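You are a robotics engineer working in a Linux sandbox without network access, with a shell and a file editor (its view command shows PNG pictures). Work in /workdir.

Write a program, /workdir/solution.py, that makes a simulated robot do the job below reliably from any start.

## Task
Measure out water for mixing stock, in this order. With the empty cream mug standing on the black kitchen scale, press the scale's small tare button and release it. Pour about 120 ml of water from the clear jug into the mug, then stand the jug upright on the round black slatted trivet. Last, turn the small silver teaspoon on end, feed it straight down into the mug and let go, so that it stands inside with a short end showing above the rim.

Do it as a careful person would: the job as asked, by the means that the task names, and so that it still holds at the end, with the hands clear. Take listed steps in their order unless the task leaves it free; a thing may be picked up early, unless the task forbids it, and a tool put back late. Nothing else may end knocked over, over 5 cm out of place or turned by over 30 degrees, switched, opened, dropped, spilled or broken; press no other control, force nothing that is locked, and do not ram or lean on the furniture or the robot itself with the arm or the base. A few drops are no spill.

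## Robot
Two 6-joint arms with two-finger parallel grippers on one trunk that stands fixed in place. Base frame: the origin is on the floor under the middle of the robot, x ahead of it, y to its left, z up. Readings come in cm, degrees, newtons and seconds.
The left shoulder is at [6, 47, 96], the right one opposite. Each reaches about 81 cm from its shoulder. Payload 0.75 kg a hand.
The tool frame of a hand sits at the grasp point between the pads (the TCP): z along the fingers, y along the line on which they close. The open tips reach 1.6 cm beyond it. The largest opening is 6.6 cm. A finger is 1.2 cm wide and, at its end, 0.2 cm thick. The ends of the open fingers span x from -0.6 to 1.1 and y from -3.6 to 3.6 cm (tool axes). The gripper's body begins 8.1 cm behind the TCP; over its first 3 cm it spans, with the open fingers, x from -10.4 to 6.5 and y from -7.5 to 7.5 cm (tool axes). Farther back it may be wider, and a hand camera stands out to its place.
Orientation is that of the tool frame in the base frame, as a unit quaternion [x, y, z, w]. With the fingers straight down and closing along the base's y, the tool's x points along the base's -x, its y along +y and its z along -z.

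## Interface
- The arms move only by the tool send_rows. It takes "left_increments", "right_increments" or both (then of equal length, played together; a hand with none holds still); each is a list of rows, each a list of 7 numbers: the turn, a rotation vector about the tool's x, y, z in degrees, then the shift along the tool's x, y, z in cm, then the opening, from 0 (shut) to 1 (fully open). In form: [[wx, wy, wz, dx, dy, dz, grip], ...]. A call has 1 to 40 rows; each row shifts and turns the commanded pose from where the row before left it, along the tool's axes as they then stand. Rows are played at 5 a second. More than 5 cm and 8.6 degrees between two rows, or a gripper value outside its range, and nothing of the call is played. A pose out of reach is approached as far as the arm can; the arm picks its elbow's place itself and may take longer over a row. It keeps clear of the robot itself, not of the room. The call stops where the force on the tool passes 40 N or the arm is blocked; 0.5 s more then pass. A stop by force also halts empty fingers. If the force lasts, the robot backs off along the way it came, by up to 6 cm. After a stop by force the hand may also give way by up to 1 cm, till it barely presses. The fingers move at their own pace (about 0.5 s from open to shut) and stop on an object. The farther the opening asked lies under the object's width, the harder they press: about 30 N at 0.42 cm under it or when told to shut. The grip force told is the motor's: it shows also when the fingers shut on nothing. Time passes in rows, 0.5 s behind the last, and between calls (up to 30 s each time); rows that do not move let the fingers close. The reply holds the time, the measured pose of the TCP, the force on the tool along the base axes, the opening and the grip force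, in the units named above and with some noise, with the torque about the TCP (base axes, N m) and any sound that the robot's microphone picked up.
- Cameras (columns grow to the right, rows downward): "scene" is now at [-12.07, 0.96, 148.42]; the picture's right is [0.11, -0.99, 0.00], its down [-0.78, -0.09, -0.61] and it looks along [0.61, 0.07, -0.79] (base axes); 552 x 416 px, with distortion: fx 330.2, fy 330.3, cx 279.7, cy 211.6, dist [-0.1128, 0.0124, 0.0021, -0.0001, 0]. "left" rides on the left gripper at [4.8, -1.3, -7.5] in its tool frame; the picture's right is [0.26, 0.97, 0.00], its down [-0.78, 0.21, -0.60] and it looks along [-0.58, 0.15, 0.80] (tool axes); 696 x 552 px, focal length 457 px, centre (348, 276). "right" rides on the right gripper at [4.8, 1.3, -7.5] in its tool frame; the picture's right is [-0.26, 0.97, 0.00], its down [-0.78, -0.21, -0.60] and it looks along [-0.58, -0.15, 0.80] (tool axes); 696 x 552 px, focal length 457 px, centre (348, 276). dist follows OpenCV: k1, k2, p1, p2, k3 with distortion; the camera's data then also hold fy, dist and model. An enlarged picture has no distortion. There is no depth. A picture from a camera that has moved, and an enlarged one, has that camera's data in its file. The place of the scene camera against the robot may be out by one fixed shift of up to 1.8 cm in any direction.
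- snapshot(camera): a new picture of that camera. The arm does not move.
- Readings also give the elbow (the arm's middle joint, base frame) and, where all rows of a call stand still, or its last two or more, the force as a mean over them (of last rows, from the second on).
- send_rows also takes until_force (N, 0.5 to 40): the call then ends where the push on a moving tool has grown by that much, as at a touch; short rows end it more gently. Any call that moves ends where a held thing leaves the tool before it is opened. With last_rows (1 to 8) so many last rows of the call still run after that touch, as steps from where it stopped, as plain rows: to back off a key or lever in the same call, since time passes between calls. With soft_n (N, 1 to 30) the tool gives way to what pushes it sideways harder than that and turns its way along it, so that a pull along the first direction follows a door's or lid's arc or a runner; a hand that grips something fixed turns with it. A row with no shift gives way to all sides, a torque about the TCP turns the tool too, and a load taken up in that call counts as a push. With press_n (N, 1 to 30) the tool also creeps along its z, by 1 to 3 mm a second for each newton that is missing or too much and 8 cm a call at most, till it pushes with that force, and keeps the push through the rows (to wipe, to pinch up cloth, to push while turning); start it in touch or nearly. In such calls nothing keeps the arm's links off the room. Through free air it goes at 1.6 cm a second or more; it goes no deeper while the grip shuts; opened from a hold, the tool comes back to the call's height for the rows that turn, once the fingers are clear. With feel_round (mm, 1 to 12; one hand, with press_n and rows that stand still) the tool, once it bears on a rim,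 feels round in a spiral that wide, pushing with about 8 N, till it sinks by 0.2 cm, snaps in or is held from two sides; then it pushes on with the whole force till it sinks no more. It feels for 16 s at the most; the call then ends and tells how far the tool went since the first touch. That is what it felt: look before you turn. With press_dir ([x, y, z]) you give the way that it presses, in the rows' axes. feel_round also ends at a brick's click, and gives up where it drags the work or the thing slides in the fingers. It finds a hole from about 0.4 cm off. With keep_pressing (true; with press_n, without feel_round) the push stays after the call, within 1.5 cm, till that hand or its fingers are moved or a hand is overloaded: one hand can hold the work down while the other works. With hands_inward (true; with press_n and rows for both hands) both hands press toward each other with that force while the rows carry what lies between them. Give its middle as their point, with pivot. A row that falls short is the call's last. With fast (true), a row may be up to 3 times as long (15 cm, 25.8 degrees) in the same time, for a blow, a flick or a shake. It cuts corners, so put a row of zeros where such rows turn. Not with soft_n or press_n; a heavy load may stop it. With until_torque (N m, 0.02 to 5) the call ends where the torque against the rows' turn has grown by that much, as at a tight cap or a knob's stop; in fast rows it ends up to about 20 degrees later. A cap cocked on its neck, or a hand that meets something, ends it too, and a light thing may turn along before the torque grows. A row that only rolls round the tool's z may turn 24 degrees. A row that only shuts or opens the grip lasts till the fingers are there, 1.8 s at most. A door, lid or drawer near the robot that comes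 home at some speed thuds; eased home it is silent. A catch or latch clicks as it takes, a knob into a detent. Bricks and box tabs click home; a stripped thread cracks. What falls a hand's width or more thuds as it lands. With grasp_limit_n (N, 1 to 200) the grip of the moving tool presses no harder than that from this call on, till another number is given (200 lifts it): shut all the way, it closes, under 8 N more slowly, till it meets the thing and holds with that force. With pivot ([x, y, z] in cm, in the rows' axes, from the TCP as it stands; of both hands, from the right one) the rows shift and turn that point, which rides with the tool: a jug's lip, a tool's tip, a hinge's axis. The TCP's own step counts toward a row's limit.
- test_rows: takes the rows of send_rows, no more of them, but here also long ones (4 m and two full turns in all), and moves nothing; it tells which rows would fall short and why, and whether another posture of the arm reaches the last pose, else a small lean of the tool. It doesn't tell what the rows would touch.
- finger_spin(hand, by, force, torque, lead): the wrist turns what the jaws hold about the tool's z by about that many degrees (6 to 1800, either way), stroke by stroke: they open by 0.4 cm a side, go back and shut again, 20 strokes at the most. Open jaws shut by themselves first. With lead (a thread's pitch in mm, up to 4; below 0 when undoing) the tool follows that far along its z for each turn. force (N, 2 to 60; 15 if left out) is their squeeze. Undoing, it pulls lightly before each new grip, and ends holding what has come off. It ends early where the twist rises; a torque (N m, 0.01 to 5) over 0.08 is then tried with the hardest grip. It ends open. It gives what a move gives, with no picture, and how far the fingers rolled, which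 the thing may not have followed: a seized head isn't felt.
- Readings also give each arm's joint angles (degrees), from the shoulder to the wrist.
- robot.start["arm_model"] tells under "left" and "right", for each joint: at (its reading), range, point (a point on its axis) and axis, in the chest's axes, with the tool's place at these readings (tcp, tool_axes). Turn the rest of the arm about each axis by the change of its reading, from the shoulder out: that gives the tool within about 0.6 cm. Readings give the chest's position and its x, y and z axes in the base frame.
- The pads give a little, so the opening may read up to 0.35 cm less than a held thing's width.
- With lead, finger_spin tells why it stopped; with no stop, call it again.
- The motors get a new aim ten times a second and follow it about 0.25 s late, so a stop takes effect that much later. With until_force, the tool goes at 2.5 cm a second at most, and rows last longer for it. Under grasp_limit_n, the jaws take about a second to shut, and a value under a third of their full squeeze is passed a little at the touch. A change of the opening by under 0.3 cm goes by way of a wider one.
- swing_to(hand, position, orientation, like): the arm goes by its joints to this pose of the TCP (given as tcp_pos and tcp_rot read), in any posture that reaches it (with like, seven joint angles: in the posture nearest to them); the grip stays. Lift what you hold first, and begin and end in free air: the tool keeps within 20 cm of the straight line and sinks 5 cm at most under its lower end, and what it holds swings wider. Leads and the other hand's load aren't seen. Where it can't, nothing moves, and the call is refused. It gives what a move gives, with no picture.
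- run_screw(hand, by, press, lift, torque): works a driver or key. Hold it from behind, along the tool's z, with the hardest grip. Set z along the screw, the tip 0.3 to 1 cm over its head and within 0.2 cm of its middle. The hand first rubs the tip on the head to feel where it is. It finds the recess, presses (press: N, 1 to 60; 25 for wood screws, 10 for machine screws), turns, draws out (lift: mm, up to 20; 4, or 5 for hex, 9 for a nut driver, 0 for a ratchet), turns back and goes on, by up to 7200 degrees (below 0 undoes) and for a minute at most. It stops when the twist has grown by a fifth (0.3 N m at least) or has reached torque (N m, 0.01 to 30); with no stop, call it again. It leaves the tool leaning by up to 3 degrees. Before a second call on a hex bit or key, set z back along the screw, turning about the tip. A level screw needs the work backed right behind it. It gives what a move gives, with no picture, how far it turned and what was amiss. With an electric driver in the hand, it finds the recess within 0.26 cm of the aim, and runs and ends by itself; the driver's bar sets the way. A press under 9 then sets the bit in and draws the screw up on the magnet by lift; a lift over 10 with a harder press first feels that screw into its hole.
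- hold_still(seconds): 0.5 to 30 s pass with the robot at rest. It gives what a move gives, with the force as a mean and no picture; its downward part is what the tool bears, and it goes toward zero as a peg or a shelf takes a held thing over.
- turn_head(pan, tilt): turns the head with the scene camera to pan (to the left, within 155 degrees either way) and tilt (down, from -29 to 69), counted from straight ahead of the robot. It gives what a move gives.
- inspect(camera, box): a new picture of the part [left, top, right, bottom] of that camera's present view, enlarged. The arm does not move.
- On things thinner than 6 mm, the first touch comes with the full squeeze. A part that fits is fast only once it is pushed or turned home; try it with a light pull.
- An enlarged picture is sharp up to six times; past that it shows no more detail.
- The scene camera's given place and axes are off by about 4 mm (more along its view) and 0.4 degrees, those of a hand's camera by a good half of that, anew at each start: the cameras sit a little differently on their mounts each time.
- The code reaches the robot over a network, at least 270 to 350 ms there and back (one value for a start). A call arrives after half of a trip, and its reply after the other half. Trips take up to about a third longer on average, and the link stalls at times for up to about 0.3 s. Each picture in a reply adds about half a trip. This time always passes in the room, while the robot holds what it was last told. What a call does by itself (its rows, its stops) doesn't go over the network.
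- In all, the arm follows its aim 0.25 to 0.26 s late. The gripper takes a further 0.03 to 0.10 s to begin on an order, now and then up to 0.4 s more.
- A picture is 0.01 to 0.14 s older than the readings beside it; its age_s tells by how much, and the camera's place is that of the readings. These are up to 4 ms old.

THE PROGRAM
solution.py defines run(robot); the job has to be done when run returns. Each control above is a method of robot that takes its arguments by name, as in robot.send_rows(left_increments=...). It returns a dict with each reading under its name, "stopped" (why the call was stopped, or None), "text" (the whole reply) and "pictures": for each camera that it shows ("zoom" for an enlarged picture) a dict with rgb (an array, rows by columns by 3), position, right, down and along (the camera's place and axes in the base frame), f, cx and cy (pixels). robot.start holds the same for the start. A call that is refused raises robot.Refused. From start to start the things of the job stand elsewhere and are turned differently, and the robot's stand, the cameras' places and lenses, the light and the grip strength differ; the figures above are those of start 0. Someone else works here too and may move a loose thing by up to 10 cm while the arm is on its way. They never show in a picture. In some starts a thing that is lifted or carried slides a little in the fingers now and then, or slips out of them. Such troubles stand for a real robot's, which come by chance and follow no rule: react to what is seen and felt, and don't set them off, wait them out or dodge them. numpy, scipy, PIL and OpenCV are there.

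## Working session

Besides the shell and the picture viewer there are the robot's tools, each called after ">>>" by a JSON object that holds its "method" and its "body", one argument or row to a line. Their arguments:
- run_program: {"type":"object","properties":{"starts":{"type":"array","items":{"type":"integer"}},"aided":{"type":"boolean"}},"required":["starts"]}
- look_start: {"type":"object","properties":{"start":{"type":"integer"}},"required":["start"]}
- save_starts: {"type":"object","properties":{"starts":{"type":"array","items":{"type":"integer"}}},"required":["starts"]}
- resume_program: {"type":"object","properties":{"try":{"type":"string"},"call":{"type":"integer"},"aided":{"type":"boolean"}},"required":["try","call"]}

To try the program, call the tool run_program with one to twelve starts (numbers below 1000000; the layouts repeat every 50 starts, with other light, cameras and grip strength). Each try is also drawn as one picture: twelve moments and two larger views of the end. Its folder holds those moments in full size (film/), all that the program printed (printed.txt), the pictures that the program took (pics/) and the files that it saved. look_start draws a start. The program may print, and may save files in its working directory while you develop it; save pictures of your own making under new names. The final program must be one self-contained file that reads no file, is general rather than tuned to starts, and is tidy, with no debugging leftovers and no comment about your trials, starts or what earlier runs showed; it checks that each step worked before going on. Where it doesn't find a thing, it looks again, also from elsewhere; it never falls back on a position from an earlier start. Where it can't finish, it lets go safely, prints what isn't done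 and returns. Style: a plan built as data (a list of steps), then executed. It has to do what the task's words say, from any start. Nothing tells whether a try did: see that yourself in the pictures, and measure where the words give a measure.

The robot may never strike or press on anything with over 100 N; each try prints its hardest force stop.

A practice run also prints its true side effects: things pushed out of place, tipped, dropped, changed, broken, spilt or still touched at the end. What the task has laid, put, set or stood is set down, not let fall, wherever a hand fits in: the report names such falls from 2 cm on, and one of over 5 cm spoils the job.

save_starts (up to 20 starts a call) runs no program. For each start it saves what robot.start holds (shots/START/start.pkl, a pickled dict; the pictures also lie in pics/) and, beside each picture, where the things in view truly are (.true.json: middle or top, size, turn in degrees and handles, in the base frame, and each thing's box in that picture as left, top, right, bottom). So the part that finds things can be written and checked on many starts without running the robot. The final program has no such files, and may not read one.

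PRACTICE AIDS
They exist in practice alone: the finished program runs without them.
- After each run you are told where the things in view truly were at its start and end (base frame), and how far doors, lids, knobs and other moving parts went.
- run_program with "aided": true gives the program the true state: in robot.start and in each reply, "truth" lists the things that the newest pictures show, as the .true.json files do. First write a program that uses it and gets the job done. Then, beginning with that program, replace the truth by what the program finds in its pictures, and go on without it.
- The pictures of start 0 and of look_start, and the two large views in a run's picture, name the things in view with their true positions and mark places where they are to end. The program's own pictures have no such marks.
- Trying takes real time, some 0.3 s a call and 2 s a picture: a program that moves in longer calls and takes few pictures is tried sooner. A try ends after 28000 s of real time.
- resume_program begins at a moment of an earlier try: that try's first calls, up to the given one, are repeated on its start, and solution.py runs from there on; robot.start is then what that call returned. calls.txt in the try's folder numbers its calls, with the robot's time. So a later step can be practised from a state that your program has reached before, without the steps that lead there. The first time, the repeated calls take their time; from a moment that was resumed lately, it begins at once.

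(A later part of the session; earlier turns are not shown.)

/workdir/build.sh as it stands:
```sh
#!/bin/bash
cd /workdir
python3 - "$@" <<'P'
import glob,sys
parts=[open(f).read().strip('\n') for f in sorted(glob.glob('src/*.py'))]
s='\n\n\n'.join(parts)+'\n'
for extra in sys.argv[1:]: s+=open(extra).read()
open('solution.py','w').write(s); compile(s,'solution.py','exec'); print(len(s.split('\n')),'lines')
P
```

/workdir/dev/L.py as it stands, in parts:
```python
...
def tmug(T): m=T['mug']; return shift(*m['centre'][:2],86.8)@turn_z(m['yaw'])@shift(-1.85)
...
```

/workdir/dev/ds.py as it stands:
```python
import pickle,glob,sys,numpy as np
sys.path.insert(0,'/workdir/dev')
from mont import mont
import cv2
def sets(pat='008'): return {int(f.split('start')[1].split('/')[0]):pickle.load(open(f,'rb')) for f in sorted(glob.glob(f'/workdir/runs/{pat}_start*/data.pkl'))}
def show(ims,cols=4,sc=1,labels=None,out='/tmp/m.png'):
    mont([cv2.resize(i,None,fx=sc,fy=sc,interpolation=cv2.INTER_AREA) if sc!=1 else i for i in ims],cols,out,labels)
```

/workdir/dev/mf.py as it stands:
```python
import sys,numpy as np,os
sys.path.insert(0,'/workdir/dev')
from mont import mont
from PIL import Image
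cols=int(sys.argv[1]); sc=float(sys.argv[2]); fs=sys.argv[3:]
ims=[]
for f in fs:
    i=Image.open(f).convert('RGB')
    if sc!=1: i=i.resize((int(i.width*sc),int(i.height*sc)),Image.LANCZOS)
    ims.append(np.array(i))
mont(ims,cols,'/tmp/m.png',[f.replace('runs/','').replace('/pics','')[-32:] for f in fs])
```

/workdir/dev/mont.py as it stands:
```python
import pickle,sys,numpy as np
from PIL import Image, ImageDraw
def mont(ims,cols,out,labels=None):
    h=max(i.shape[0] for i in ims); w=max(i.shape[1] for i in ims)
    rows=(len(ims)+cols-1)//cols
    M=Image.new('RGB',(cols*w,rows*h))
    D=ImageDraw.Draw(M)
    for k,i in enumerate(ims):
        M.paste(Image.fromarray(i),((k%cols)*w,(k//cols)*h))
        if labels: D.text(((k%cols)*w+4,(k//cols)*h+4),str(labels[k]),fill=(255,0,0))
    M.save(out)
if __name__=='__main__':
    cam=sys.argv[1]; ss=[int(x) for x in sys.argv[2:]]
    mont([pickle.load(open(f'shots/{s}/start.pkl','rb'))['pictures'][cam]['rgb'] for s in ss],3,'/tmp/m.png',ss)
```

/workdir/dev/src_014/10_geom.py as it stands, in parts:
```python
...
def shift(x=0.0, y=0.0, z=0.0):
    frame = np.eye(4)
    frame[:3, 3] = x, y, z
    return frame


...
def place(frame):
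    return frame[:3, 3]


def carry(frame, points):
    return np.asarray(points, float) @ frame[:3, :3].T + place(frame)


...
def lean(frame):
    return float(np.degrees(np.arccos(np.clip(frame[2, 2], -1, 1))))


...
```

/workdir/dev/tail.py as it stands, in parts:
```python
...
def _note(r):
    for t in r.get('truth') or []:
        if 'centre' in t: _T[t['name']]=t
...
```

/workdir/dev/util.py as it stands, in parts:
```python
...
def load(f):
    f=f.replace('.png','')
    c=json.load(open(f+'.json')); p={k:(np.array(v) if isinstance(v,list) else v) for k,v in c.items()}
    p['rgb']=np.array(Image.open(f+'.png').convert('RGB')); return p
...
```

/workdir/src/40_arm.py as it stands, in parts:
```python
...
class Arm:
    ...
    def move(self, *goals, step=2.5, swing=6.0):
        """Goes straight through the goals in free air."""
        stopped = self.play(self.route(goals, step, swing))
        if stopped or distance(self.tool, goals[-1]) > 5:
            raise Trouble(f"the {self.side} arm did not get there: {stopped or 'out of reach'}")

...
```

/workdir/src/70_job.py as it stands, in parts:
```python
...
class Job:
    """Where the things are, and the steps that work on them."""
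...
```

```bash
cd /workdir; for f in runs/012_start10/log.txt runs/013_start15/log.txt runs/024_start39/log.txt runs/011_start14/log.txt; do echo "## $f"; grep -m2 -B9 "missed the teaspoon" $f | grep -E "rows|spoon m|TROUBLE" | cut -c1-250 | head -20; done; awk '/=== pick up/{f=1} f' runs/024_start39/log.txt | grep -E "spoon m|TROUBLE|===|rows 3 " | cut -c1-250
```

```text
## runs/012_start10/log.txt
[139 172.6]   left rows 2 pos [40.43, 33.58, 94.95] F [1.4, -0.5, 5.4] w 4.5 q [26.4, 7.4, 0.0, 102.8, -9.8, 73.3, -155.0]  
[140 173.6]   left rows 1 pos [40.36, 33.69, 94.49] F [2.0, -1.0, 4.7] w 4.5 q [26.4, 7.9, 0.0, 103.1, -10.1, 73.1, -154.5]  
[141 173.6] fit#35 spoon m=0.70 at [35.8 33.6 84.7] yaw 178 lean 0 moved [ 0.2 -0.5 -0.3] [-0.2 -0.4  2.1] ctr [35.8 33.6 85.4] | teaspoon:[36.3, 34.1, 85.7] yaw 176.0 tilt 0 z [85.0, 86.4]
[142 176.3]   left rows 6 pos [40.44, 33.13, 89.37] F [1.9, -0.8, 4.0] w 4.5 q [26.7, 13.2, 0.0, 106.5, -9.8, 65.6, -151.0]  
[143 176.3] fit#36 spoon m=0.67 at [35.8 33.7 84.6] yaw 179 lean 1 moved [ 0.   0.2 -0.1] [-0.  -0.4  0.6] ctr [35.8 33.7 85.3] | teaspoon:[36.3, 34.1, 85.7] yaw 176.0 tilt 0 z [85.0, 86.4]
[144 178.4]   left rows 3 pos [40.42, 33.24, 87.28] F [0.3, -1.4, 5.3] w 2.6 q [26.6, 15.0, 0.0, 108.4, -10.3, 61.7, -149.8]  
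[145 183.2]   left rows 20 pos [40.49, 33.23, 86.81] F [-0.8, -0.8, 8.5] w 2.57 q [26.6, 15.5, 0.0, 108.6, -10.4, 60.8, -149.7]  
[146 184.8]   left rows 3 pos [40.51, 33.31, 86.78] F [-4.3, 1.1, 4.1] w 0.18 q [26.5, 15.6, 0.0, 108.6, -10.4, 60.8, -149.5]  
[147 187.2]   left rows 8 pos [40.06, 33.57, 90.18] F [1.0, -0.5, -8.3] w 0.18 q [26.5, 12.8, 0.0, 105.4, -9.7, 69.1, -151.0]  
[147 187.2] TROUBLE the fingers missed the teaspoon
## runs/013_start15/log.txt
[156 215.4]   left rows 15 pos [31.63, 45.83, 95.08] F [-0.4, 0.5, 6.2] w 4.49 q [2.5, -15.5, 0.0, 127.9, 0.1, 67.1, -66.0]  
[157 216.4]   left rows 1 pos [31.52, 45.77, 94.5] F [1.1, 1.3, 6.0] w 4.49 q [2.9, -14.9, 0.0, 128.6, -0.3, 66.3, -65.9]  
[158 216.4] fit#42 spoon m=0.63 at [32.4 41.9 84.5] yaw -72 lean 1 moved [-0.7  1.  -0.4] [-0.4  0.6 -2.9] ctr [32.4 41.9 85.2] | teaspoon:[32.6, 41.4, 85.7] yaw -69.0 tilt 0 z [85.0, 86.4]
[159 219.4]   left rows 6 pos [30.8, 46.64, 89.18] F [-0.4, -1.8, 6.8] w 4.49 q [1.1, -10.1, 0.0, 135.7, -0.4, 55.0, -70.7]  
[160 219.4] fit#43 spoon m=0.70 at [32.2 41.5 84.6] yaw -72 lean 1 moved [-0.1 -0.4  0. ] [-0.2 -0.1 -0.9] ctr [32.3 41.5 85.3] | teaspoon:[32.6, 41.4, 85.7] yaw -69.0 tilt 0 z [85.0, 86.4]
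[161 221.5]   left rows 2 pos [30.69, 46.51, 87.47] F [0.6, 2.2, 6.5] w 2.79 q [1.4, -7.9, 0.0, 137.4, -0.4, 51.1, -70.4]  
[162 226.4]   left rows 20 pos [30.67, 46.48, 86.68] F [-5.2, 0.0, 7.5] w 2.77 q [1.5, -6.7, 0.0, 138.1, -0.5, 49.2, -70.4]  
[163 228.0]   left rows 3 pos [30.7, 46.48, 86.66] F [1.4, 1.8, 9.3] w 0.81 q [1.5, -6.6, 0.0, 138.1, -0.6, 49.2, -70.4]  
[164 230.5]   left rows 8 pos [30.27, 46.48, 90.67] F [2.0, -1.1, -10.4] w 0.0 q [1.6, -11.7, 0.0, 133.8, -0.5, 60.4, -70.4]  
[164 230.5] TROUBLE the fingers missed the teaspoon
## runs/024_start39/log.txt
[160 218.6]   left rows 24 pos [42.9, 49.35, 95.52] F [1.2, 1.2, 6.7] w 4.48 q [-3.7, 4.6, 0.0, 104.8, 0.1, 69.7, -125.5]  
[161 219.7]   left rows 1 pos [42.63, 49.11, 94.62] F [2.4, 0.3, 5.4] w 4.48 q [-3.4, 5.1, 0.0, 105.9, 0.1, 68.8, -125.4]  
[162 219.7] fit#44 spoon m=0.66 at [40.3 44.5 84.5] yaw -120 lean 1 moved [ 0.3 -0.3 -0.4] [-0.7  0.3  1.4] ctr [40.3 44.5 85.2] | teaspoon:[40.3, 44.2, 85.7] yaw -123.0 tilt 0 z [85.0, 86.4]
[163 222.6]   left rows 6 pos [42.82, 48.78, 89.11] F [3.6, 1.1, 7.0] w 4.48 q [-2.4, 10.2, 0.0, 110.6, -0.8, 59.4, -122.7]  
[164 222.6] fit#45 spoon m=0.59 at [40.4 44.3 84.5] yaw -121 lean 1 moved [ 0.2 -0.2 -0. ] [-0.4 -0.3 -0.2] ctr [40.5 44.3 85.2] | teaspoon:[40.3, 44.2, 85.7] yaw -123.0 tilt 0 z [85.0, 86.4]
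[165 224.8]   left rows 2 pos [42.98, 48.65, 87.35] F [2.9, 1.8, 6.7] w 2.78 q [-2.2, 12.6, 0.0, 111.1, -0.8, 57.1, -122.4]  
[166 229.6]   left rows 20 pos [43.03, 48.61, 86.65] F [-5.8, 0.2, 9.6] w 2.84 q [-2.1, 13.4, 0.0, 111.6, -0.9, 55.8, -122.2]  
[167 231.2]   left rows 3 pos [42.83, 48.78, 86.62] F [-1.7, 3.0, 12.1] w 0.84 q [-2.2, 13.3, 0.0, 111.7, -1.2, 56.1, -121.8]  
[168 233.7]   left rows 8 pos [42.49, 48.59, 89.91] F [-1.0, 0.1, -9.2] w 0.0 q [-2.0, 10.6, 0.0, 108.3, -1.0, 64.2, -122.1]  
[168 233.7] TROUBLE the fingers missed the teaspoon
## runs/011_start14/log.txt
[209 283.0]   left rows 13 pos [33.49, 36.35, 95.03] F [0.9, 0.2, 6.2] w 4.49 q [21.1, -8.1, 0.0, 120.7, 0.1, 67.0, -2.6]  
[210 284.1]   left rows 1 pos [33.56, 36.36, 94.54] F [1.6, 0.2, 7.0] w 4.49 q [21.3, -7.5, 0.0, 121.1, -0.3, 66.3, -2.6]  
[211 284.1] fit#60 spoon m=0.65 at [28.8 38.  84.7] yaw 157 lean 0 moved [-0.4 -0.2 -0.3] [-0.1 -0.   1.1] ctr [28.8 38.  85.4] | teaspoon:[29.0, 38.6, 85.7] yaw 156.0 tilt 0 z [85.0, 86.4]
[212 286.9]   left rows 6 pos [33.23, 36.2, 89.34] F [1.6, 0.8, 6.5] w 4.49 q [21.8, -2.6, 0.0, 127.0, -0.3, 55.7, -1.2]  
[213 286.9] fit#61 spoon m=0.74 at [28.9 38.1 84.7] yaw 158 lean 0 moved [ 0.1  0.2 -0.1] [-0.   0.   0.7] ctr [28.9 38.1 85.4] | teaspoon:[29.0, 38.6, 85.7] yaw 156.0 tilt 0 z [85.0, 86.4]
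[214 288.9]   left rows 2 pos [33.35, 36.23, 87.7] F [1.0, -0.7, 6.3] w 2.61 q [21.4, -0.5, 0.0, 128.3, 0.2, 52.3, -0.9]  
[215 291.5]   left rows 9 pos [33.35, 36.27, 87.07] F [2.3, -0.6, 6.8] w 2.61 q [21.3, 0.3, 0.0, 128.8, 0.3, 51.0, -0.8]  
[216 293.1]   left rows 3 pos [33.34, 36.24, 87.06] F [0.6, -0.2, 8.9] w 0.0 q [21.3, 0.3, 0.0, 128.8, 0.3, 50.9, -0.8]  
[217 295.6]   left rows 8 pos [32.82, 36.48, 90.71] F [1.0, -0.9, -10.0] w 0.0 q [21.2, -3.7, 0.0, 125.1, 0.3, 60.9, -0.8]  
[217 295.6] TROUBLE the fingers missed the teaspoon
[224 308.4]   left rows 13 pos [33.22, 36.31, 96.03] F [2.0, 0.4, 6.8] w 4.49 q [21.6, -10.0, 0.0, 120.7, -0.3, 67.9, -2.5]  
[225 309.6]   left rows 2 pos [32.84, 36.46, 94.52] F [1.2, -1.1, 6.7] w 4.49 q [21.4, -8.9, 0.0, 122.7, 0.0, 65.9, -3.5]  
[226 309.6] fit#65 spoon m=0.61 at [28.7 37.9 84.9] yaw 156 lean 0 moved [ 0.1 -0.5 -0.1] [-0.1  0.   1. ] ctr [28.7 37.9 85.6] | teaspoon:[28.3, 38.8, 85.7] yaw 155.0 tilt 0 z [85.0, 86.4]
[227 312.2]   left rows 5 pos [33.01, 36.15, 89.5] F [1.9, -0.1, 8.1] w 4.49 q [21.8, -3.1, 0.0, 127.2, 0.2, 56.1, -2.2]  
[228 312.2] fit#66 spoon m=0.62 at [28.8 38.  85. ] yaw 157 lean 0 moved [0.1 0.2 0. ] [-0.   0.   0.4] ctr [28.8 38.  85.7] | teaspoon:[28.3, 38.8, 85.7] yaw 155.0 tilt 0 z [85.0, 86.4]
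[229 314.2]   left rows 2 pos [33.17, 35.99, 87.86] F [2.2, -0.6, 7.1] w 2.61 q [22.3, -0.9, 0.0, 128.3, -0.5, 52.6, -0.4]  
[230 316.9]   left rows 9 pos [33.07, 36.04, 87.24] F [2.2, -0.1, 7.1] w 2.61 q [22.3, -0.2, 0.0, 129.0, -0.5, 51.2, -0.4]  
[231 318.5]   left rows 3 pos [33.04, 36.02, 87.17] F [0.2, -0.1, 6.0] w 0.0 q [22.4, -0.1, 0.0, 129.1, -0.5, 51.2, -0.4]  
[232 320.9]   left rows 8 pos [32.63, 36.25, 90.9] F [1.4, 0.5, -9.0] w 0.0 q [22.3, -4.1, 0.0, 125.1, -0.6, 61.2, -0.4]  
[232 320.9] TROUBLE the fingers missed the teaspoon
[137 179.2] === pick up the teaspoon
[143 184.6] fit#37 spoon m=0.68 at [32.9 38.6 85. ] yaw -121 lean 0 moved [0.8 0.7 0. ] [ 0.   0.  -0.5] ctr [32.9 38.6 85.7] | teaspoon:[33.2, 38.1, 85.7] yaw -121.0 tilt 0 z [85.0, 86.4]
[146 193.2] fit#38 spoon m=0.69 at [33.4 38.7 84.5] yaw -119 lean 1 moved [ 0.4  0.2 -0.4] [-0.8  0.3  1.5] ctr [33.4 38.7 85.2] | teaspoon:[33.2, 38.1, 85.7] yaw -121.0 tilt 0 z [85.0, 86.4]
[150 198.3] fit#39 spoon m=0.05 at [33.9 38.6 84.5] yaw -119 lean 1 moved [ 0.5 -0.2  0. ] [-0.   0.  -0.3] ctr [33.9 38.6 85.2] | teaspoon:[40.3, 44.2, 85.7] yaw -123.0 tilt 0 z [85.0, 86.4]
[150 198.3] TROUBLE the hand's camera does not show the thing where it was
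[152 206.7] === pick up the teaspoon
[155 206.7] fit#42 spoon m=0.04 at [33.6 38.2 85. ] yaw -120 lean 0 moved [ 0.7 -0.4  0. ] [0.  0.  0.5] ctr [33.6 38.2 85.7] | teaspoon:[40.3, 44.2, 85.7] yaw -123.0 tilt 0 z [85.0, 86.4]
[159 210.5] fit#43 spoon m=0.68 at [39.9 44.8 85. ] yaw -122 lean 0 moved [0.8 0.9 0. ] [ 0.   0.  -1.9] ctr [39.9 44.8 85.7] | teaspoon:[40.3, 44.2, 85.7] yaw -123.0 tilt 0 z [85.0, 86.4]
[162 219.7] fit#44 spoon m=0.66 at [40.3 44.5 84.5] yaw -120 lean 1 moved [ 0.3 -0.3 -0.4] [-0.7  0.3  1.4] ctr [40.3 44.5 85.2] | teaspoon:[40.3, 44.2, 85.7] yaw -123.0 tilt 0 z [85.0, 86.4]
[164 222.6] fit#45 spoon m=0.59 at [40.4 44.3 84.5] yaw -121 lean 1 moved [ 0.2 -0.2 -0. ] [-0.4 -0.3 -0.2] ctr [40.5 44.3 85.2] | teaspoon:[40.3, 44.2, 85.7] yaw -123.0 tilt 0 z [85.0, 86.4]
[167 231.2]   left rows 3 pos [42.83, 48.78, 86.62] F [-1.7, 3.0, 12.1] w 0.84 q [-2.2, 13.3, 0.0, 111.7, -1.2, 56.1, -121.8]  
[168 233.7] TROUBLE the fingers missed the teaspoon
[169 235.4]   left rows 3 pos [42.55, 48.58, 90.03] F [2.2, -0.1, -7.7] w 3.5 q [-2.0, 10.5, 0.0, 108.3, -1.0, 64.2, -122.1]  
[171 243.1] === pick up the teaspoon
[174 243.1] fit#48 spoon m=0.58 at [39.7 44.8 85. ] yaw -121 lean 0 moved [-0.2 -0.   0. ] [0.  0.  1.1] ctr [39.7 44.8 85.7] | teaspoon:[39.9, 44.1, 85.7] yaw -123.0 tilt 13 z [84.7, 86.8]
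[179 254.8] fit#49 spoon m=0.53 at [40.2 44.7 85. ] yaw -119 lean 1 moved [ 0.4  0.  -0. ] [-0.2 -0.7  1.8] ctr [40.2 44.7 85.7] | teaspoon:[39.9, 44.1, 85.7] yaw -123.0 tilt 13 z [84.7, 86.8]
[182 258.6] fit#50 spoon m=0.47 at [40.3 44.5 85. ] yaw -119 lean 1 moved [ 0.1 -0.2 -0.1] [-0.1 -0.1 -0.1] ctr [40.3 44.5 85.7] | teaspoon:[39.9, 44.1, 85.7] yaw -123.0 tilt 13 z [84.7, 86.8]
[185 267.1]   left rows 3 pos [42.78, 48.94, 86.66] F [-1.1, 0.2, 5.4] w 0.8 q [-3.2, 13.1, 0.0, 112.1, 0.4, 55.7, -122.2]  
[186 269.6] === stand the teaspoon in the mug
[187 271.8] TROUBLE the left arm did not get there: stopped in row 7 (left hand): the held thing left the tool; the commanded pose is now the measured one
[188 273.5]   left rows 3 pos [42.06, 48.44, 104.1] F [2.5, 0.0, 5.0] w 3.5 q [-2.6, 2.0, 0.0, 91.2, 0.6, 89.2, -121.2]  
[190 281.0] === pick up the teaspoon
[193 281.0] fit#53 spoon m=0.63 at [36.9 46.8 85. ] yaw -136 lean 0 moved [-2.8  2.   0. ] [  0.    0.  -14.8] ctr [36.9 46.8 85.7] | teaspoon:[37.9, 46.8, 85.8] yaw -137.0 tilt 176 z [84.7, 86.9]
[196 290.8] fit#54 spoon m=0.60 at [38.2 47.3 84.5] yaw -137 lean 1 moved [ 1.4  0.3 -0.4] [ 0.6  1.1 -1.8] ctr [38.2 47.3 85.2] | teaspoon:[37.9, 46.8, 85.8] yaw -137.0 tilt 176 z [84.7, 86.9]
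[198 293.7] fit#55 spoon m=0.47 at [38.3 46.8 84.3] yaw -138 lean 2 moved [ 0.2 -0.4 -0.1] [ 0.1  0.4 -0.3] ctr [38.3 46.8 85. ] | teaspoon:[37.9, 46.8, 85.8] yaw -137.0 tilt 176 z [84.7, 86.9]
[201 302.4]   left rows 3 pos [41.88, 50.67, 86.62] F [-2.1, 4.1, 11.5] w 0.56 q [-5.3, 10.7, 0.0, 115.7, -1.3, 52.1, -142.3]  
[202 304.9] === stand the teaspoon in the mug
[205 321.2]   left rows 3 pos [35.53, 15.5, 111.2] F [0.4, -2.6, 5.3] w 0.56 q [22.6, -3.1, 0.0, 123.5, 104.8, 66.8, 56.7]  
[209 323.3] fit#57 spoon m=0.17 at [ 34.9  14.1 105.7] yaw 165 lean 89 moved [-0.8 -0.2 -0.2] [-1.4 -0.5  1.4] ctr [ 34.8  14.8 105.7] | teaspoon:[36.8, 15.8, 105.8] yaw -40.0 tilt 88 z [98.8, 112.9]
[209 323.3] fit#58 spoon m=0.62 at [ 36.4  17.1 106. ] yaw -21 lean 89 moved [0.5 1.5 0.2] [-2.3 -1.4  2.9] ctr [ 36.4  16.4 106.1] | teaspoon:[36.8, 15.8, 105.8] yaw -40.0 tilt 88 z [98.8, 112.9]
[213 327.5] fit#60 spoon m=0.22 at [ 35.8  13.4 106.3] yaw -66 lean 91 moved [ 0.1 -0.5 -0. ] [-0.6  1.4 -0.2] ctr [ 35.7  14.1 106.3] | teaspoon:[35.9, 14.2, 106.2] yaw -86.0 tilt 89 z [99.2, 113.2]
[213 327.5] fit#61 spoon m=0.61 at [ 35.5  15.5 106.3] yaw -16 lean 90 moved [ 0. -0. -0.] [-0.5 -0.3  0.4] ctr [ 35.6  14.8 106.3] | teaspoon:[35.9, 14.2, 106.2] yaw -86.0 tilt 89 z [99.2, 113.2]
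[216 333.2]   left rows 3 pos [34.99, 14.24, 107.0] F [1.1, -2.7, 5.6] w 0.5 q [24.3, 2.5, 0.0, 124.9, 105.6, 68.5, 53.1]  
[228 344.6]   left rows 3 pos [35.04, 14.24, 99.78] F [2.7, -0.1, 4.2] w 3.0 q [24.5, 12.7, 0.0, 129.2, 111.0, 72.4, 38.4]  
[229 346.1]   left rows 3 pos [34.88, 14.31, 101.26] F [-1.0, 2.0, -9.8] w 3.0 q [24.5, 9.5, 0.0, 128.9, 109.2, 70.4, 44.1]  
[231 355.4] === confirm that the teaspoon is in the mug
```

```bash
cd /workdir; cat > dev/exp.py <<'P'

def run(robot):
    j=Job(robot); _state['cell']=j.cell; _note(robot.start)
    a=j.left; a.opening=0
    out=[]
    for dz,back in ((0,0),(0,5),(-5,0)):
        if dz or back: a.move(shift(z=dz)@t0@shift(z=-back))
        else: t0=a.tool
        r=robot.snapshot(camera='left'); out.append((r['pictures']['left'],dict(j.cell.readings),r.get('truth')))
        if back: a.move(t0)
    _pk.dump(out,open('views.pkl','wb'))
P
./build.sh dev/tail.py dev/exp.py; sed -n 186,196p runs/024_start36/calls.txt | cut -c1-150
```

```text
1327 lines
186 293.1 s send_rows
187 294.5 s send_rows
188 294.9 s inspect
189 295.8 s inspect
190 298.1 s send_rows
191 299.2 s send_rows
192 300.5 s send_rows
193 300.9 s inspect
194 301.9 s inspect
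195 304.2 s send_rows
196 304.5 s inspect
```

>>> {"method": "resume_program", "body": {
  "try": "024_start36",
  "call": 192,
  "aided": true
}}

```text
start 36: the program ran to its end; ended at 307 s after 6 calls; force stops 0; side effects: teaspoon is still touched; picture: runs/028_start36/film.png
truly, at the start (base frame, cm): kitchen scale tare button middle [30.4, -1.6, 86.9], slid to -0.0 (shut 0.0, open 0.2); water jug middle [33.1, -19.7, 92.2], turned -12.0 degrees; mug middle [40.8, 2.1, 91.5], turned -90.0 degrees; trivet middle [59.5, -25.4, 85.9], turned 66.0 degrees; teaspoon middle [30.9, 21.1, 85.7], turned 115.0 degrees; kitchen scale middle [39.0, 3.9, 85.9], turned -90.0 degrees; heat knob middle [53.0, 35.8, 88.2], turned to -0.0 degrees (shut 0.0, open -250.0)
truly, at the end (base frame, cm): kitchen scale tare button middle [30.4, -1.6, 86.9], slid to -0.0 (shut 0.0, open 0.2); water jug middle [59.5, -26.3, 94.0], turned -98.0 degrees; mug middle [40.8, 2.1, 91.5], turned -90.0 degrees; trivet middle [59.5, -25.4, 85.9], turned 66.0 degrees; teaspoon middle [40.8, 3.7, 103.8], turned -170.0 degrees; kitchen scale middle [39.0, 3.9, 85.9], turned -90.0 degrees; packet drawer middle [47.6, 4.5, 73.7], slid to 0.0 (shut 0.0, open 33.0); heat knob middle [53.0, 35.8, 88.2], turned to -0.0 degrees (shut 0.0, open -250.0); cooking pot middle [70.0, 35.0, 97.3], turned -105.0 degrees; fork middle [77.5, -1.1, 86.1], turned -82.0 degrees
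truly, parts that move: kitchen scale tare button slides from 0 (shut) to 2 (open) mm: -0 at the start, -0 to 2 on the way, -0 at the end; heat knob turns from 0 (shut) to -250 (open) degrees: -0 at the start, -0 to -0 on the way, -0 at the end; packet drawer slides from 0 (shut) to 330 (open) mm: 0 at the start, 0 to 0 on the way, 0 at the end
```

```bash
cd /workdir; ls runs/028_start36/pics; python3 dev/mf.py 3 0.9 runs/028_start36/pics/*left.png
```

```text
225_left.json
225_left.png
228_left.json
228_left.png
231_left.json
231_left.png
```

View /tmp/m.png

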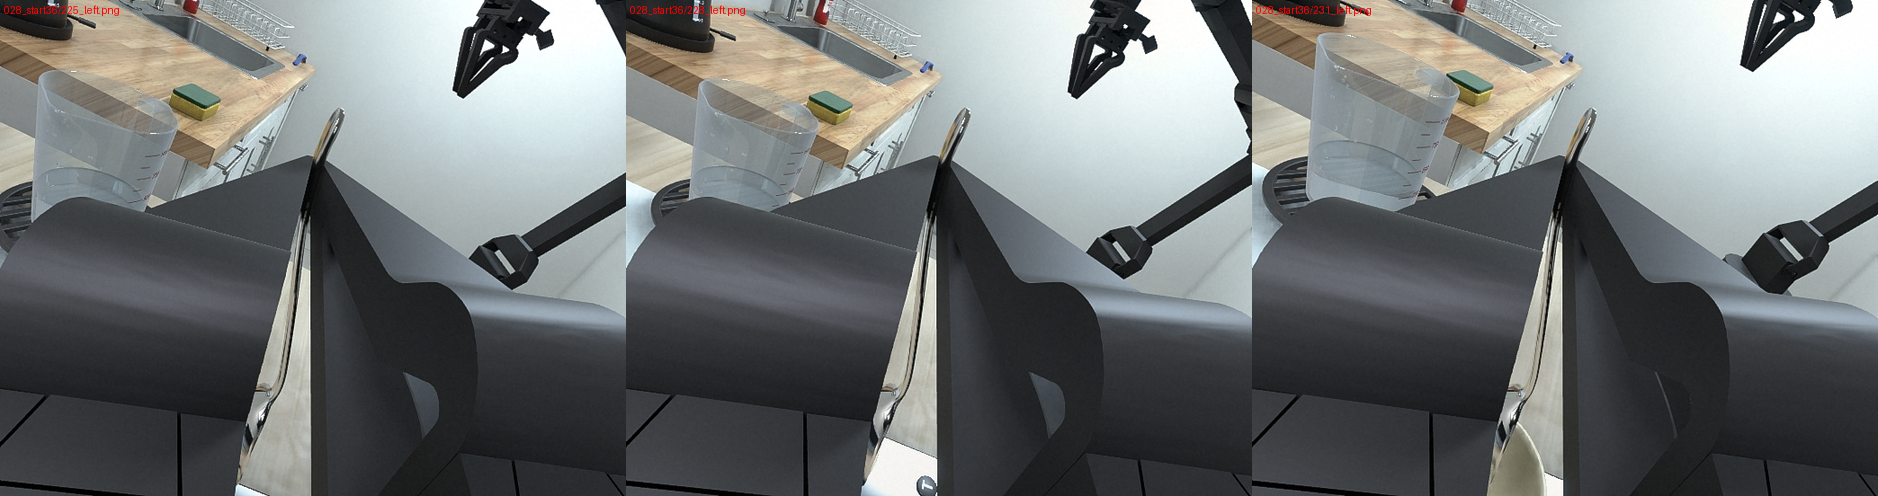

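```bash
cd /workdir; cat > dev/t6.py <<'P'
exec(open('dev/L.py').read())
import os
rows=[]
for d in sorted(glob.glob('runs/01[34]_*')+glob.glob('runs/024_*')+sys.argv[1:]):
    if not os.path.exists(d+'/fits.pkl'): continue
    F=pickle.load(open(d+'/fits.pkl','rb'))
    last=None
    for i,f in enumerate(F):
        if f['nm']=='mug': mug=f
        if f['nm']=='spoon' and lean(f['frame'])>60 and F[i-1]['nm']=='spoon':
            b=max(F[i-1],f,key=lambda g:g['match']); last=(b,mug)
    if last is None: continue
    b,m=last; T=b['T']; tm=place(tmug(T)); sp=T['teaspoon']
    c=carry(b['frame'],[0,0,0.7])-place(m['frame']); tc=np.array(sp['centre'])-tm
    print(d,'err',tc-c,'true rel',tc,'tilt',sp['tilt'],'yaw',sp['yaw'],'len z',np.diff(sp['foot_top_z']),'m',round(b['match'],2))
P
python3 dev/t6.py
```

```text
runs/013_start11 err [-0.92  0.05  0.94] true rel [-0.7   0.65 20.2 ] tilt 90 yaw -172.0 len z [14.1] m 0.56
runs/013_start12 err [-0.17  0.01  0.16] true rel [-0.2   0.25 19.6 ] tilt 93 yaw -137.0 len z [14.1] m 0.64
runs/013_start13 err [-0.09  0.04 -0.05] true rel [ 0.    0.55 19.5 ] tilt 90 yaw -45.0 len z [13.9] m 0.64
runs/013_start15 err [-0.42 -0.18  0.58] true rel [-0.2   0.45 19.8 ] tilt 94 yaw -149.0 len z [14.2] m 0.54
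runs/013_start16 err [ 0.16 -0.16 -0.09] true rel [ 0.3   0.25 19.1 ] tilt 90 yaw 126.0 len z [13.9] m 0.69
runs/013_start17 err [-0.49  0.    0.34] true rel [-0.2  -0.15 19.8 ] tilt 96 yaw -100.0 len z [14.1] m 0.72
runs/013_start18 err [-0.34 -0.02  0.32] true rel [-0.2   0.55 19.8 ] tilt 90 yaw -178.0 len z [14.] m 0.72
runs/013_start19 err [ 0.49  0.14 -0.9 ] true rel [ 0.6   0.55 18.5 ] tilt 86 yaw 17.0 len z [14.1] m 0.52
runs/013_start20 err [ 0.12  0.02 -0.29] true rel [ 0.    0.35 19.2 ] tilt 91 yaw -79.0 len z [14.] m 0.64
runs/013_start21 err [-0.55 -0.09  0.22] true rel [-0.8  -0.05 19.7 ] tilt 91 yaw -168.0 len z [14.1] m 0.78
runs/013_start22 err [-0.25 -0.08  0.08] true rel [-0.5   0.55 19.4 ] tilt 91 yaw -23.0 len z [14.] m 0.64
runs/013_start5 err [ 0.22 -0.02 -0.09] true rel [ 0.2   0.15 19.5 ] tilt 92 yaw 132.0 len z [14.1] m 0.84
runs/014_start19 err [ 0.15  0.13 -0.91] true rel [ 0.    0.45 18.5 ] tilt 91 yaw -20.0 len z [14.2] m 0.61
runs/014_start23 err [-0.1  -0.06  0.1 ] true rel [-0.6   0.05 19.6 ] tilt 92 yaw -153.0 len z [14.1] m 0.76
runs/014_start24 err [ 0.6   0.19 -0.91] true rel [ 0.4   0.65 18.6 ] tilt 92 yaw -54.0 len z [14.1] m 0.59
runs/014_start25 err [-1.34 -0.2   1.03] true rel [-1.4   0.45 20.5 ] tilt 90 yaw 154.0 len z [14.] m 0.67
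runs/014_start26 err [ 0.15 -0.01  0.04] true rel [ 0.2   0.75 19.6 ] tilt 92 yaw -94.0 len z [14.] m 0.73
runs/014_start27 err [-0.8  -0.03  0.54] true rel [-0.6   0.55 19.9 ] tilt 91 yaw -89.0 len z [14.] m 0.59
runs/014_start28 err [-0.46  0.15  0.5 ] true rel [-0.4   0.55 20.  ] tilt 91 yaw -158.0 len z [14.1] m 0.61
runs/014_start29 err [-0.09  0.1  -0.23] true rel [-0.3   0.55 19.1 ] tilt 91 yaw -29.0 len z [14.1] m 0.6
runs/014_start3 err [-0.03 -0.09  0.3 ] true rel [ 0.1   0.35 19.5 ] tilt 93 yaw -179.0 len z [14.] m 0.6
runs/014_start30 err [-0.19 -0.01  0.34] true rel [-0.1   0.55 19.8 ] tilt 91 yaw -54.0 len z [14.1] m 0.62
runs/014_start7 err [ 0.26  0.16 -0.33] true rel [ 0.2   0.45 19.  ] tilt 88 yaw 90.0 len z [14.] m 0.67
runs/024_start12 err [ 0.14  0.08 -0.05] true rel [-0.5   0.35 19.2 ] tilt 91 yaw -159.0 len z [14.1] m 0.66
runs/024_start16 err [-0.13 -0.14  0.05] true rel [-0.1   0.15 19.3 ] tilt 90 yaw -68.0 len z [14.] m 0.67
runs/024_start20 err [ 0.04 -0.02 -0.18] true rel [ 0.1   0.35 19.3 ] tilt 91 yaw -83.0 len z [14.] m 0.64
runs/024_start25 err [-0.99 -0.13  0.81] true rel [-1.1   0.45 20.2 ] tilt 89 yaw 133.0 len z [14.] m 0.64
runs/024_start31 err [ 0.47 -0.07 -0.2 ] true rel [ 0.6   0.45 18.9 ] tilt 91 yaw -76.0 len z [14.] m 0.55
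runs/024_start33 err [-0.29  0.19 -0.19] true rel [-0.3   0.75 19.2 ] tilt 92 yaw -22.0 len z [14.2] m 0.63
runs/024_start34 err [ 0.04  0.04 -0.13] true rel [ 0.    0.65 19.4 ] tilt 91 yaw -39.0 len z [14.] m 0.67
runs/024_start35 err [ 0.93  0.18 -1.33] true rel [ 0.7   0.55 18.1 ] tilt 91 yaw -27.0 len z [14.2] m 0.47
runs/024_start36 err [-1.07 -0.16  1.6 ] true rel [-1.4   0.35 21.  ] tilt 88 yaw 180.0 len z [14.] m 0.52
runs/024_start37 err [-0.15 -0.12  0.19] true rel [-0.1   0.35 19.5 ] tilt 90 yaw 180.0 len z [14.1] m 0.73
runs/024_start39 err [ 0.2   0.01 -0.11] true rel [ 0.1   0.45 19.4 ] tilt 89 yaw -86.0 len z [14.] m 0.61
```

```bash
cd /workdir; cat dev/slosh.py | head -40; for r in 015 016 017 018 019 020 021 025 026 027; do echo "## $r: $(grep -h -E '^JUG_(BAR|GRIP|SQUEEZE)' runs/${r}_start25/solution.py | tr '\n' ';' | cut -c1-260)"; cat runs/${r}_start25/printed.txt | cut -c1-200 | head -30; done
```

```text
exec(open('dev/L.py').read())
import re
class R0: pass
def mkjob(d):
    Fs=pickle.load(open(d+'/fits.pkl','rb')); L=open(d+'/log.txt').read()
    pre=L[:L.index('=== pour')]; k=int(re.findall(r'fit#(\d+) jug',pre)[-1])
    q=[float(x) for x in re.findall(r'right rows.* q \[([^\]]+)\]',pre)[-1].split(',')]
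    tool=arm_frames('right',np.delete(q,2))[1]
    j=Job.__new__(Job); fits=Fs[k-1],Fs[k]; jug=fits[int(fits[1]['match']>fits[0]['match']+0.05)]['frame']
    j.jug_in_hand=inverse(tool)@jug; j.scale=Fs[k+1]['frame']; j.mug=Fs[k+2]['frame']@turn_z(-90); j.trivet=Fs[3]['frame']
    return j,tool,jug
def slosh(frames,hz=2.83,zeta=0.02):
    P=np.array([carry(f,[0,0,3.5]) for f in frames]); P=np.vstack([P,[P[-1]]*5]); t=np.arange(len(P))*0.2
    tt=np.arange(0,t[-1],0.005); X=np.column_stack([np.interp(tt,t,c) for c in P.T[:2]])/100
    w=2*np.pi*hz; a=np.diff(np.vstack([X[:1],X]),2,axis=0)/0.005**2; th=np.zeros(2); v=np.zeros(2); m=0
    for ai in a: v+=0.005*(w*w*(ai/9.81-th)-2*zeta*w*v); th+=0.005*v; m=max(m,np.hypot(*th))
    return np.degrees(m)
if __name__=='__main__':
  for d in sorted(glob.glob('runs/01[34]_start*')):
    if '=== pour' not in open(d+'/log.txt').read(): continue
    j,tool,jug=mkjob(d)
    st=lambda yaw:[j.tilted_jug(yaw,t,b,3.5) for t,b in ((0,13),(15,8),(28,3),(36,0.6))]
    yaw=max(range(-100,-59,5),key=lambda yaw:min(joint_room("right",[x@JUG_GRIP for x in st(yaw)+[j.tilted_jug(yaw,t) for t in(55,68)]]),15)-abs(yaw+78)/8)
    way=[jug]
    for g in st(yaw): way+=between(way[-1],g,1.2,2.5)
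    way=hopping(way,JUG_SKIN,j.mug_room()+j.low_room(),2.5)[1:]
    W=[tool]
    for g in way: W+=between(W[-1],g@inverse(j.jug_in_hand),2.0,4.0)
    fr=[w@j.jug_in_hand for w in W]; P=np.array([carry(f,[0,0,3.5]) for f in fr])
    print(d,len(W)-1,[round(slosh(fr,h),1) for h in(2.2,2.5,2.8,3.1)])
    if d.endswith('014_start25'): print(np.column_stack([np.diff(P,axis=0),[lean(f) for f in fr[1:]],np.diff([joints_for('right',w) for w in W],axis=0)]).round(1))
## 015: JUG_BAR, JUG_CORNER = np.array([9.65, 0, 9.0]), np.array([8.7, 0, 12.8]);JUG_GRIP = shift(*JUG_BAR) @ turn_z(90) @ turn_y(-72) @ FINGERS_DOWN @ shift(z=0.9);
0.41 [ 61.1  -1.  108.7 -84.8  54.9  71.4] [{'name': 'water jug', 'centre': [39.2, -11.3, 105.8], 'size': [17.3, 12.0, 14.5], 'yaw': -79.0, 'tilt': 35, 'foot_top_z': [94.1, 117.4], 'handles': [[40.5, 
## 016: JUG_BAR, JUG_CORNER = np.array([9.65, 0, 9.0]), np.array([8.7, 0, 12.8]);JUG_GRIP = shift(*JUG_BAR) @ turn_z(90) @ turn_y(-72) @ FINGERS_DOWN @ shift(z=0.9);
 0.51 [  48.    -0.5  133.7 -117.2   41.8  127.1] [([40.9, -16.5, 96.6], -79.0, 15)]
 0.51 [  48.    -0.5  133.7 -117.2   41.8  127.1] [([40.9, -16.5, 96.6], -79.0, 15)]
 0.51 [  48.    -0.5  133.7 -117.2   41.8  127.1] [([40.9, -16.5, 96.6], -79.0, 15)]
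 0.51 [  48.    -0.5  133.7 -117.2   41.8  127.1] [([40.9, -16.5, 96.6], -79.0, 15)]
 0.51 [  48.    -0.5  133.7 -117.2   41.8  127.1] [([41.0, -16.5, 96.7], -79.0, 15)]
## 017: JUG_BAR, JUG_CORNER = np.array([9.65, 0, 9.0]), np.array([8.7, 0, 12.8]);JUG_GRIP = shift(*JUG_BAR) @ turn_z(90) @ turn_y(-72) @ FINGERS_DOWN @ shift(z=0.9);
 0.48 [ 56.9  -2.4 117.3 -90.1  48.8  85.3] [([40.0, -13.0, 102.6], -78.0, 28)]
 0.48 [ 56.9  -2.4 117.3 -90.1  48.8  85.3] [([40.0, -13.0, 102.6], -78.0, 28)]
 0.48 [ 56.9  -2.4 117.3 -90.1  48.8  85.3] [([40.0, -13.0, 102.6], -78.0, 28)]
## 018: JUG_BAR, JUG_CORNER = np.array([9.65, 0, 9.0]), np.array([8.7, 0, 12.8]);JUG_GRIP = shift(*JUG_BAR) @ turn_z(90) @ turn_y(-72) @ FINGERS_DOWN @ shift(z=0.9);
0.34 [  49.4   -0.6  131.7 -112.5   42.1  120.9] [40.1, -16.2, 96.4] -80.0 18 [[41.5, -23.6, 99.3]] [-0.6 -0.  -0.9] ([1.8, 0.5, -16.2], [-0.35, -0.09, 0.23], 33.4)
0.34 [  50.8   -1.2  129.5 -108.    42.8  114.3] [40.1, -15.7, 97.4] -80.0 19 [[41.4, -23.0, 100.6]] [-0.6 -0.1 -0.9] ([3.3, -0.2, -16.6], [-0.35, 0.03, 0.4], 33.3)
0.34 [  52.2   -1.6  127.2 -103.5   43.7  107.9] [40.0, -15.2, 98.4] -80.0 21 [[41.3, -22.3, 101.8]] [-0.6 -0.2 -0.9] ([2.4, 0.6, -15.0], [-0.33, 0.02, 0.4], 32.9)
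0.34 [ 53.5  -2.  125.  -99.7  44.9 102.1] [39.9, -14.7, 99.3] -81.0 23 [[41.2, -21.8, 103.0]] [-0.6 -0.3 -1. ] ([2.2, 0.5, -15.2], [-0.3, -0.06, 0.4], 32.7)
1.84 [ 54.4  -2.2 122.6 -96.4  45.6  96.3] [39.3, -14.1, 100.7] -79.0 26 [[40.9, -21.1, 104.3]] [-1.1 -0.2 -0.6] ([2.7, -3.0, -13.3], [-0.11, -0.18, 0.54], 5.2)
0.34 [ 55.8  -2.6 120.  -93.   47.1  90.8] [39.2, -13.6, 101.6] -79.0 27 [[40.8, -20.5, 105.5]] [-1.  -0.3 -1. ] ([0.8, -1.9, -14.7], [-0.26, -0.15, 0.43], 32.8)
0.34 [ 56.8  -2.6 117.3 -90.3  48.6  85.4] [39.1, -13.2, 102.8] -79.0 29 [[40.7, -19.9, 106.9]] [-1.1 -0.4 -1. ] ([-0.2, -3.8, -12.4], [-0.26, -0.17, 0.48], 32.8)
0.34 [ 58.   -2.6 115.2 -88.8  50.4  82. ] [39.0, -12.8, 103.8] -79.0 30 [[40.5, -19.4, 108.1]] [-1.1 -0.5 -1.1] ([-3.7, -8.9, -11.7], [-0.2, -0.22, 0.4], 33.0)
0.34 [ 59.   -2.6 113.2 -87.5  51.6  78.6] [38.8, -12.3, 104.8] -79.0 31 [[40.3, -18.9, 109.3]] [-1.1 -0.5 -1.1] ([-5.3, -13.5, -9.3], [-0.21, -0.2, 0.41], 33.0)
0.34 [ 60.1  -1.8 110.8 -85.7  53.5  74.6] [38.7, -11.8, 105.4] -79.0 33 [[40.1, -18.2, 110.1]] [-1.1 -0.5 -1.1] ([-4.9, -13.3, -9.7], [-0.19, -0.25, 0.41], 32.8)
0.34 [ 61.   -1.  108.8 -85.1  54.9  71.6] [38.6, -11.4, 105.8] -79.0 35 [[40.0, -17.6, 110.7]] [-1.1 -0.6 -1.2] ([-5.2, -12.8, -9.9], [-0.22, -0.22, 0.42], 33.5)
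## 019: JUG_BAR, JUG_CORNER = np.array([9.65, 0, 9.0]), np.array([8.7, 0, 12.8]);JUG_GRIP = shift(*JUG_BAR) @ turn_z(90) @ turn_y(-72) @ FINGERS_DOWN @ shift(z=0.9);JUG_BAR=np.array([9.65,0,HEIGHT]);JUG_GRIP = shift(*JUG_BAR) @ turn_z(90) @ turn_y(-72) @ FINGERS_DOWN 
0.41 [37.6, -21.8, 94.5] -100.0 3 [ 1.6  7.7 -0.5] (125.9, 32.8)
0.44 [39.0, -21.0, 95.0] -93.0 2 [ 1.6  7.7 -0.5] (127.8, 33.1)
0.44 [40.2, -20.4, 95.7] -86.0 1 [ 1.6  7.8 -0.5] (129.8, 32.6)
0.44 [41.5, -19.6, 96.2] -79.0 2 [ 1.5  7.7 -0.5] (131.9, 32.9)
0.44 [41.3, -18.2, 95.4] -79.0 7 [ 1.6  7.7 -0.5] (133.8, 32.7)
0.44 [41.0, -16.7, 95.9] -79.0 15 [ 1.6  7.6 -0.5] (135.7, 33.3)
0.44 [40.8, -15.1, 98.8] -79.0 21 [ 1.7  7.6 -0.6] (137.6, 32.9)
0.41 [40.0, -13.8, 101.5] -77.0 27 [ 2.6  7.6 -0.9] (139.5, 32.2)
0.37 [39.7, -12.5, 104.4] -78.0 31 [ 2.6  7.6 -1. ] (141.4, 32.8)
0.37 [39.5, -11.7, 105.7] -78.0 35 [ 2.8  7.6 -0.9] (143.1, 33.5)
## 020: JUG_BAR, JUG_CORNER = np.array([9.65, 0, 9.0]), np.array([8.7, 0, 12.8]);JUG_GRIP = shift(*JUG_BAR) @ turn_z(90) @ turn_y(-72) @ FINGERS_DOWN @ shift(z=0.9);JUG_BAR=np.array([9.65,0,HEIGHT]);JUG_GRIP = shift(*JUG_BAR) @ turn_z(90) @ turn_y(-72) @ FINGERS_DOWN 
0.61 [37.6, -21.8, 94.7] -98.0 0 [3.4 7.8 0.5] (127.0, 33.1)
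0.61 [39.2, -20.9, 95.1] -91.0 1 [3.3 7.8 0.5] (129.0, 33.5)
0.61 [40.5, -21.3, 94.1] -84.0 13 [4.8 6.7 0.8] (131.0, 33.1)
0.65 [41.5, -19.3, 96.1] -79.0 7 [3.5 7.6 0.5] (132.9, 33.6)
0.65 [41.1, -17.8, 96.5] -79.0 13 [3.7 7.5 0.4] (134.8, 33.2)
0.65 [40.9, -16.4, 97.8] -79.0 19 [3.7 7.5 0.5] (136.7, 33.4)
0.65 [40.6, -14.8, 100.4] -79.0 25 [3.7 7.5 0.4] (138.6, 32.9)
0.65 [40.2, -13.4, 104.1] -80.0 30 [3.8 7.4 0.3] (140.5, 32.8)
0.65 [39.9, -11.9, 105.7] -80.0 35 [4.  7.5 0.4] (142.4, 32.9)
0.65 [39.9, -11.4, 106.1] -80.0 37 [4.  7.5 0.4] (143.9, 32.8)
## 021: JUG_BAR, JUG_CORNER = np.array([9.65, 0, 9.0]), np.array([8.7, 0, 12.8]);JUG_GRIP = shift(*JUG_BAR) @ turn_z(90) @ turn_y(-72) @ FINGERS_DOWN @ shift(z=0.9);JUG_BAR=np.array([9.65,0,HEIGHT]);JUG_GRIP = shift(*JUG_BAR) @ turn_z(90) @ turn_y(-72) @ FINGERS_DOWN 
0.44 [37.4, -22.0, 93.4] -99.0 7 [ 2.7  7.5 -0.3] (128.5, 33.1)
0.48 [39.0, -21.1, 94.1] -93.0 2 [ 2.6  7.6 -0.1] (130.6, 33.5)
0.48 [40.2, -20.4, 94.9] -86.0 2 [ 2.4  7.7 -0.1] (132.6, 33.1)
0.48 [41.6, -19.5, 95.5] -79.0 3 [ 2.3  7.6 -0.1] (134.5, 33.6)
0.48 [41.3, -18.1, 94.8] -79.0 8 [ 2.5  7.6 -0.1] (136.5, 33.2)
0.48 [41.1, -16.9, 95.1] -79.0 15 [ 2.5  7.5 -0.1] (138.4, 33.4)
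0.48 [40.8, -15.2, 98.1] -79.0 21 [ 2.6  7.5 -0.2] (140.3, 32.9)
0.48 [40.5, -13.6, 101.1] -78.0 26 [ 2.6  7.5 -0.2] (142.2, 32.8)
0.48 [40.2, -12.3, 104.1] -79.0 31 [ 2.6  7.5 -0.2] (144.1, 32.9)
0.48 [39.9, -11.4, 105.6] -80.0 35 [ 2.8  7.5 -0.3] (145.9, 32.8)
## 025: JUG_BAR, JUG_CORNER = np.array([9.65, 0, 10.0]), np.array([8.7, 0, 12.8]);JUG_GRIP = shift(*JUG_BAR) @ turn_z(90) @ turn_y(-72) @ FINGERS_DOWN @ shift(z=1.8);
0.48 97.4 -99.0 3 [ 2.6  7.7 -0.1] (128.8, 16.3)
0.48 101.2 -91.0 2 [ 2.7  7.6 -0.1] (130.9, 16.6)
0.48 104.9 -82.0 0 [ 2.7  7.6 -0.1] (133.1, 16.9)
0.48 107.4 -80.0 2 [ 2.8  7.5 -0.1] (135.2, 16.6)
0.48 107.7 -80.0 2 [ 2.8  7.5 -0.1] (137.3, 16.6)
0.48 106.7 -80.0 9 [ 2.9  7.5 -0.1] (139.4, 16.9)
0.48 106.7 -80.0 17 [ 3.   7.5 -0.2] (141.5, 17.4)
0.48 106.9 -80.0 25 [ 3.1  7.5 -0.1] (143.6, 16.8)
0.48 106.4 -81.0 34 [ 3.1  7.5 -0.2] (145.8, 16.8)
0.48 105.7 -80.0 27 [ 3.   7.4 -0.2] (148.0, 16.7)
0.48 106.1 -80.0 18 [ 3.   7.5 -0.1] (150.1, 16.1)
0.48 106.6 -80.0 9 [ 2.9  7.4 -0.1] (152.2, 16.8)
0.48 107.1 -79.0 1 [ 3.1  7.4 -0.4] (154.3, 17.0)
0.48 106.3 -79.0 2 [ 3.1  7.4 -0.3] (156.4, 17.1)
0.48 106.3 -79.0 2 [ 3.   7.4 -0.3] (158.6, 16.4)
0.48 107.4 -79.0 1 [ 3.1  7.5 -0.4] (160.7, 17.0)
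0.48 107.4 -79.0 4 [ 3.1  7.5 -0.3] (162.7, 16.5)
0.48 106.8 -79.0 13 [ 3.2  7.4 -0.4] (164.8, 17.1)
0.48 107.0 -79.0 21 [ 3.3  7.4 -0.3] (167.1, 16.6)
0.44 106.5 -80.0 30 [ 3.3  7.5 -0.4] (169.2, 16.0)
0.44 106.2 -79.0 34 [ 3.4  7.5 -0.3] (171.2, 16.0)
## 026: JUG_BAR, JUG_CORNER = np.array([9.65, 0, 10.0]), np.array([8.7, 0, 12.8]);JUG_GRIP = shift(*JUG_BAR) @ turn_z(90) @ turn_y(-72) @ FINGERS_DOWN @ shift(z=1.8);JUG_SQUEEZE = 18  # newtons; a light squeeze does not jerk the water if the handle shifts in the finge
lift 0.51 17.0 93.9 -107.0 4 [ 2.8  7.7 -0.1]
36 0.68 15.2 105.3 -82.0 36 [4.1 7.5 0.4]
back 0.68 17.1 104.3 -80.0 17 [3.9 7.3 0.2]
## 027: JUG_BAR, JUG_CORNER = np.array([9.65, 0, 10.0]), np.array([8.7, 0, 12.8]);JUG_GRIP = shift(*JUG_BAR) @ turn_z(90) @ turn_y(-72) @ FINGERS_DOWN @ shift(z=1.8);JUG_SQUEEZE = 18  # newtons; a light squeeze does not jerk the water if the handle shifts in the finge
lift 0.44 15.8 94.2 -109.0 3 [ 2.7  7.6 -0.1]
36 0.51 16.1 105.8 -82.0 36 [ 3.7  7.6 -0.3]
back 0.51 16.0 104.6 -80.0 15 [ 3.6  7.4 -0.4]
```

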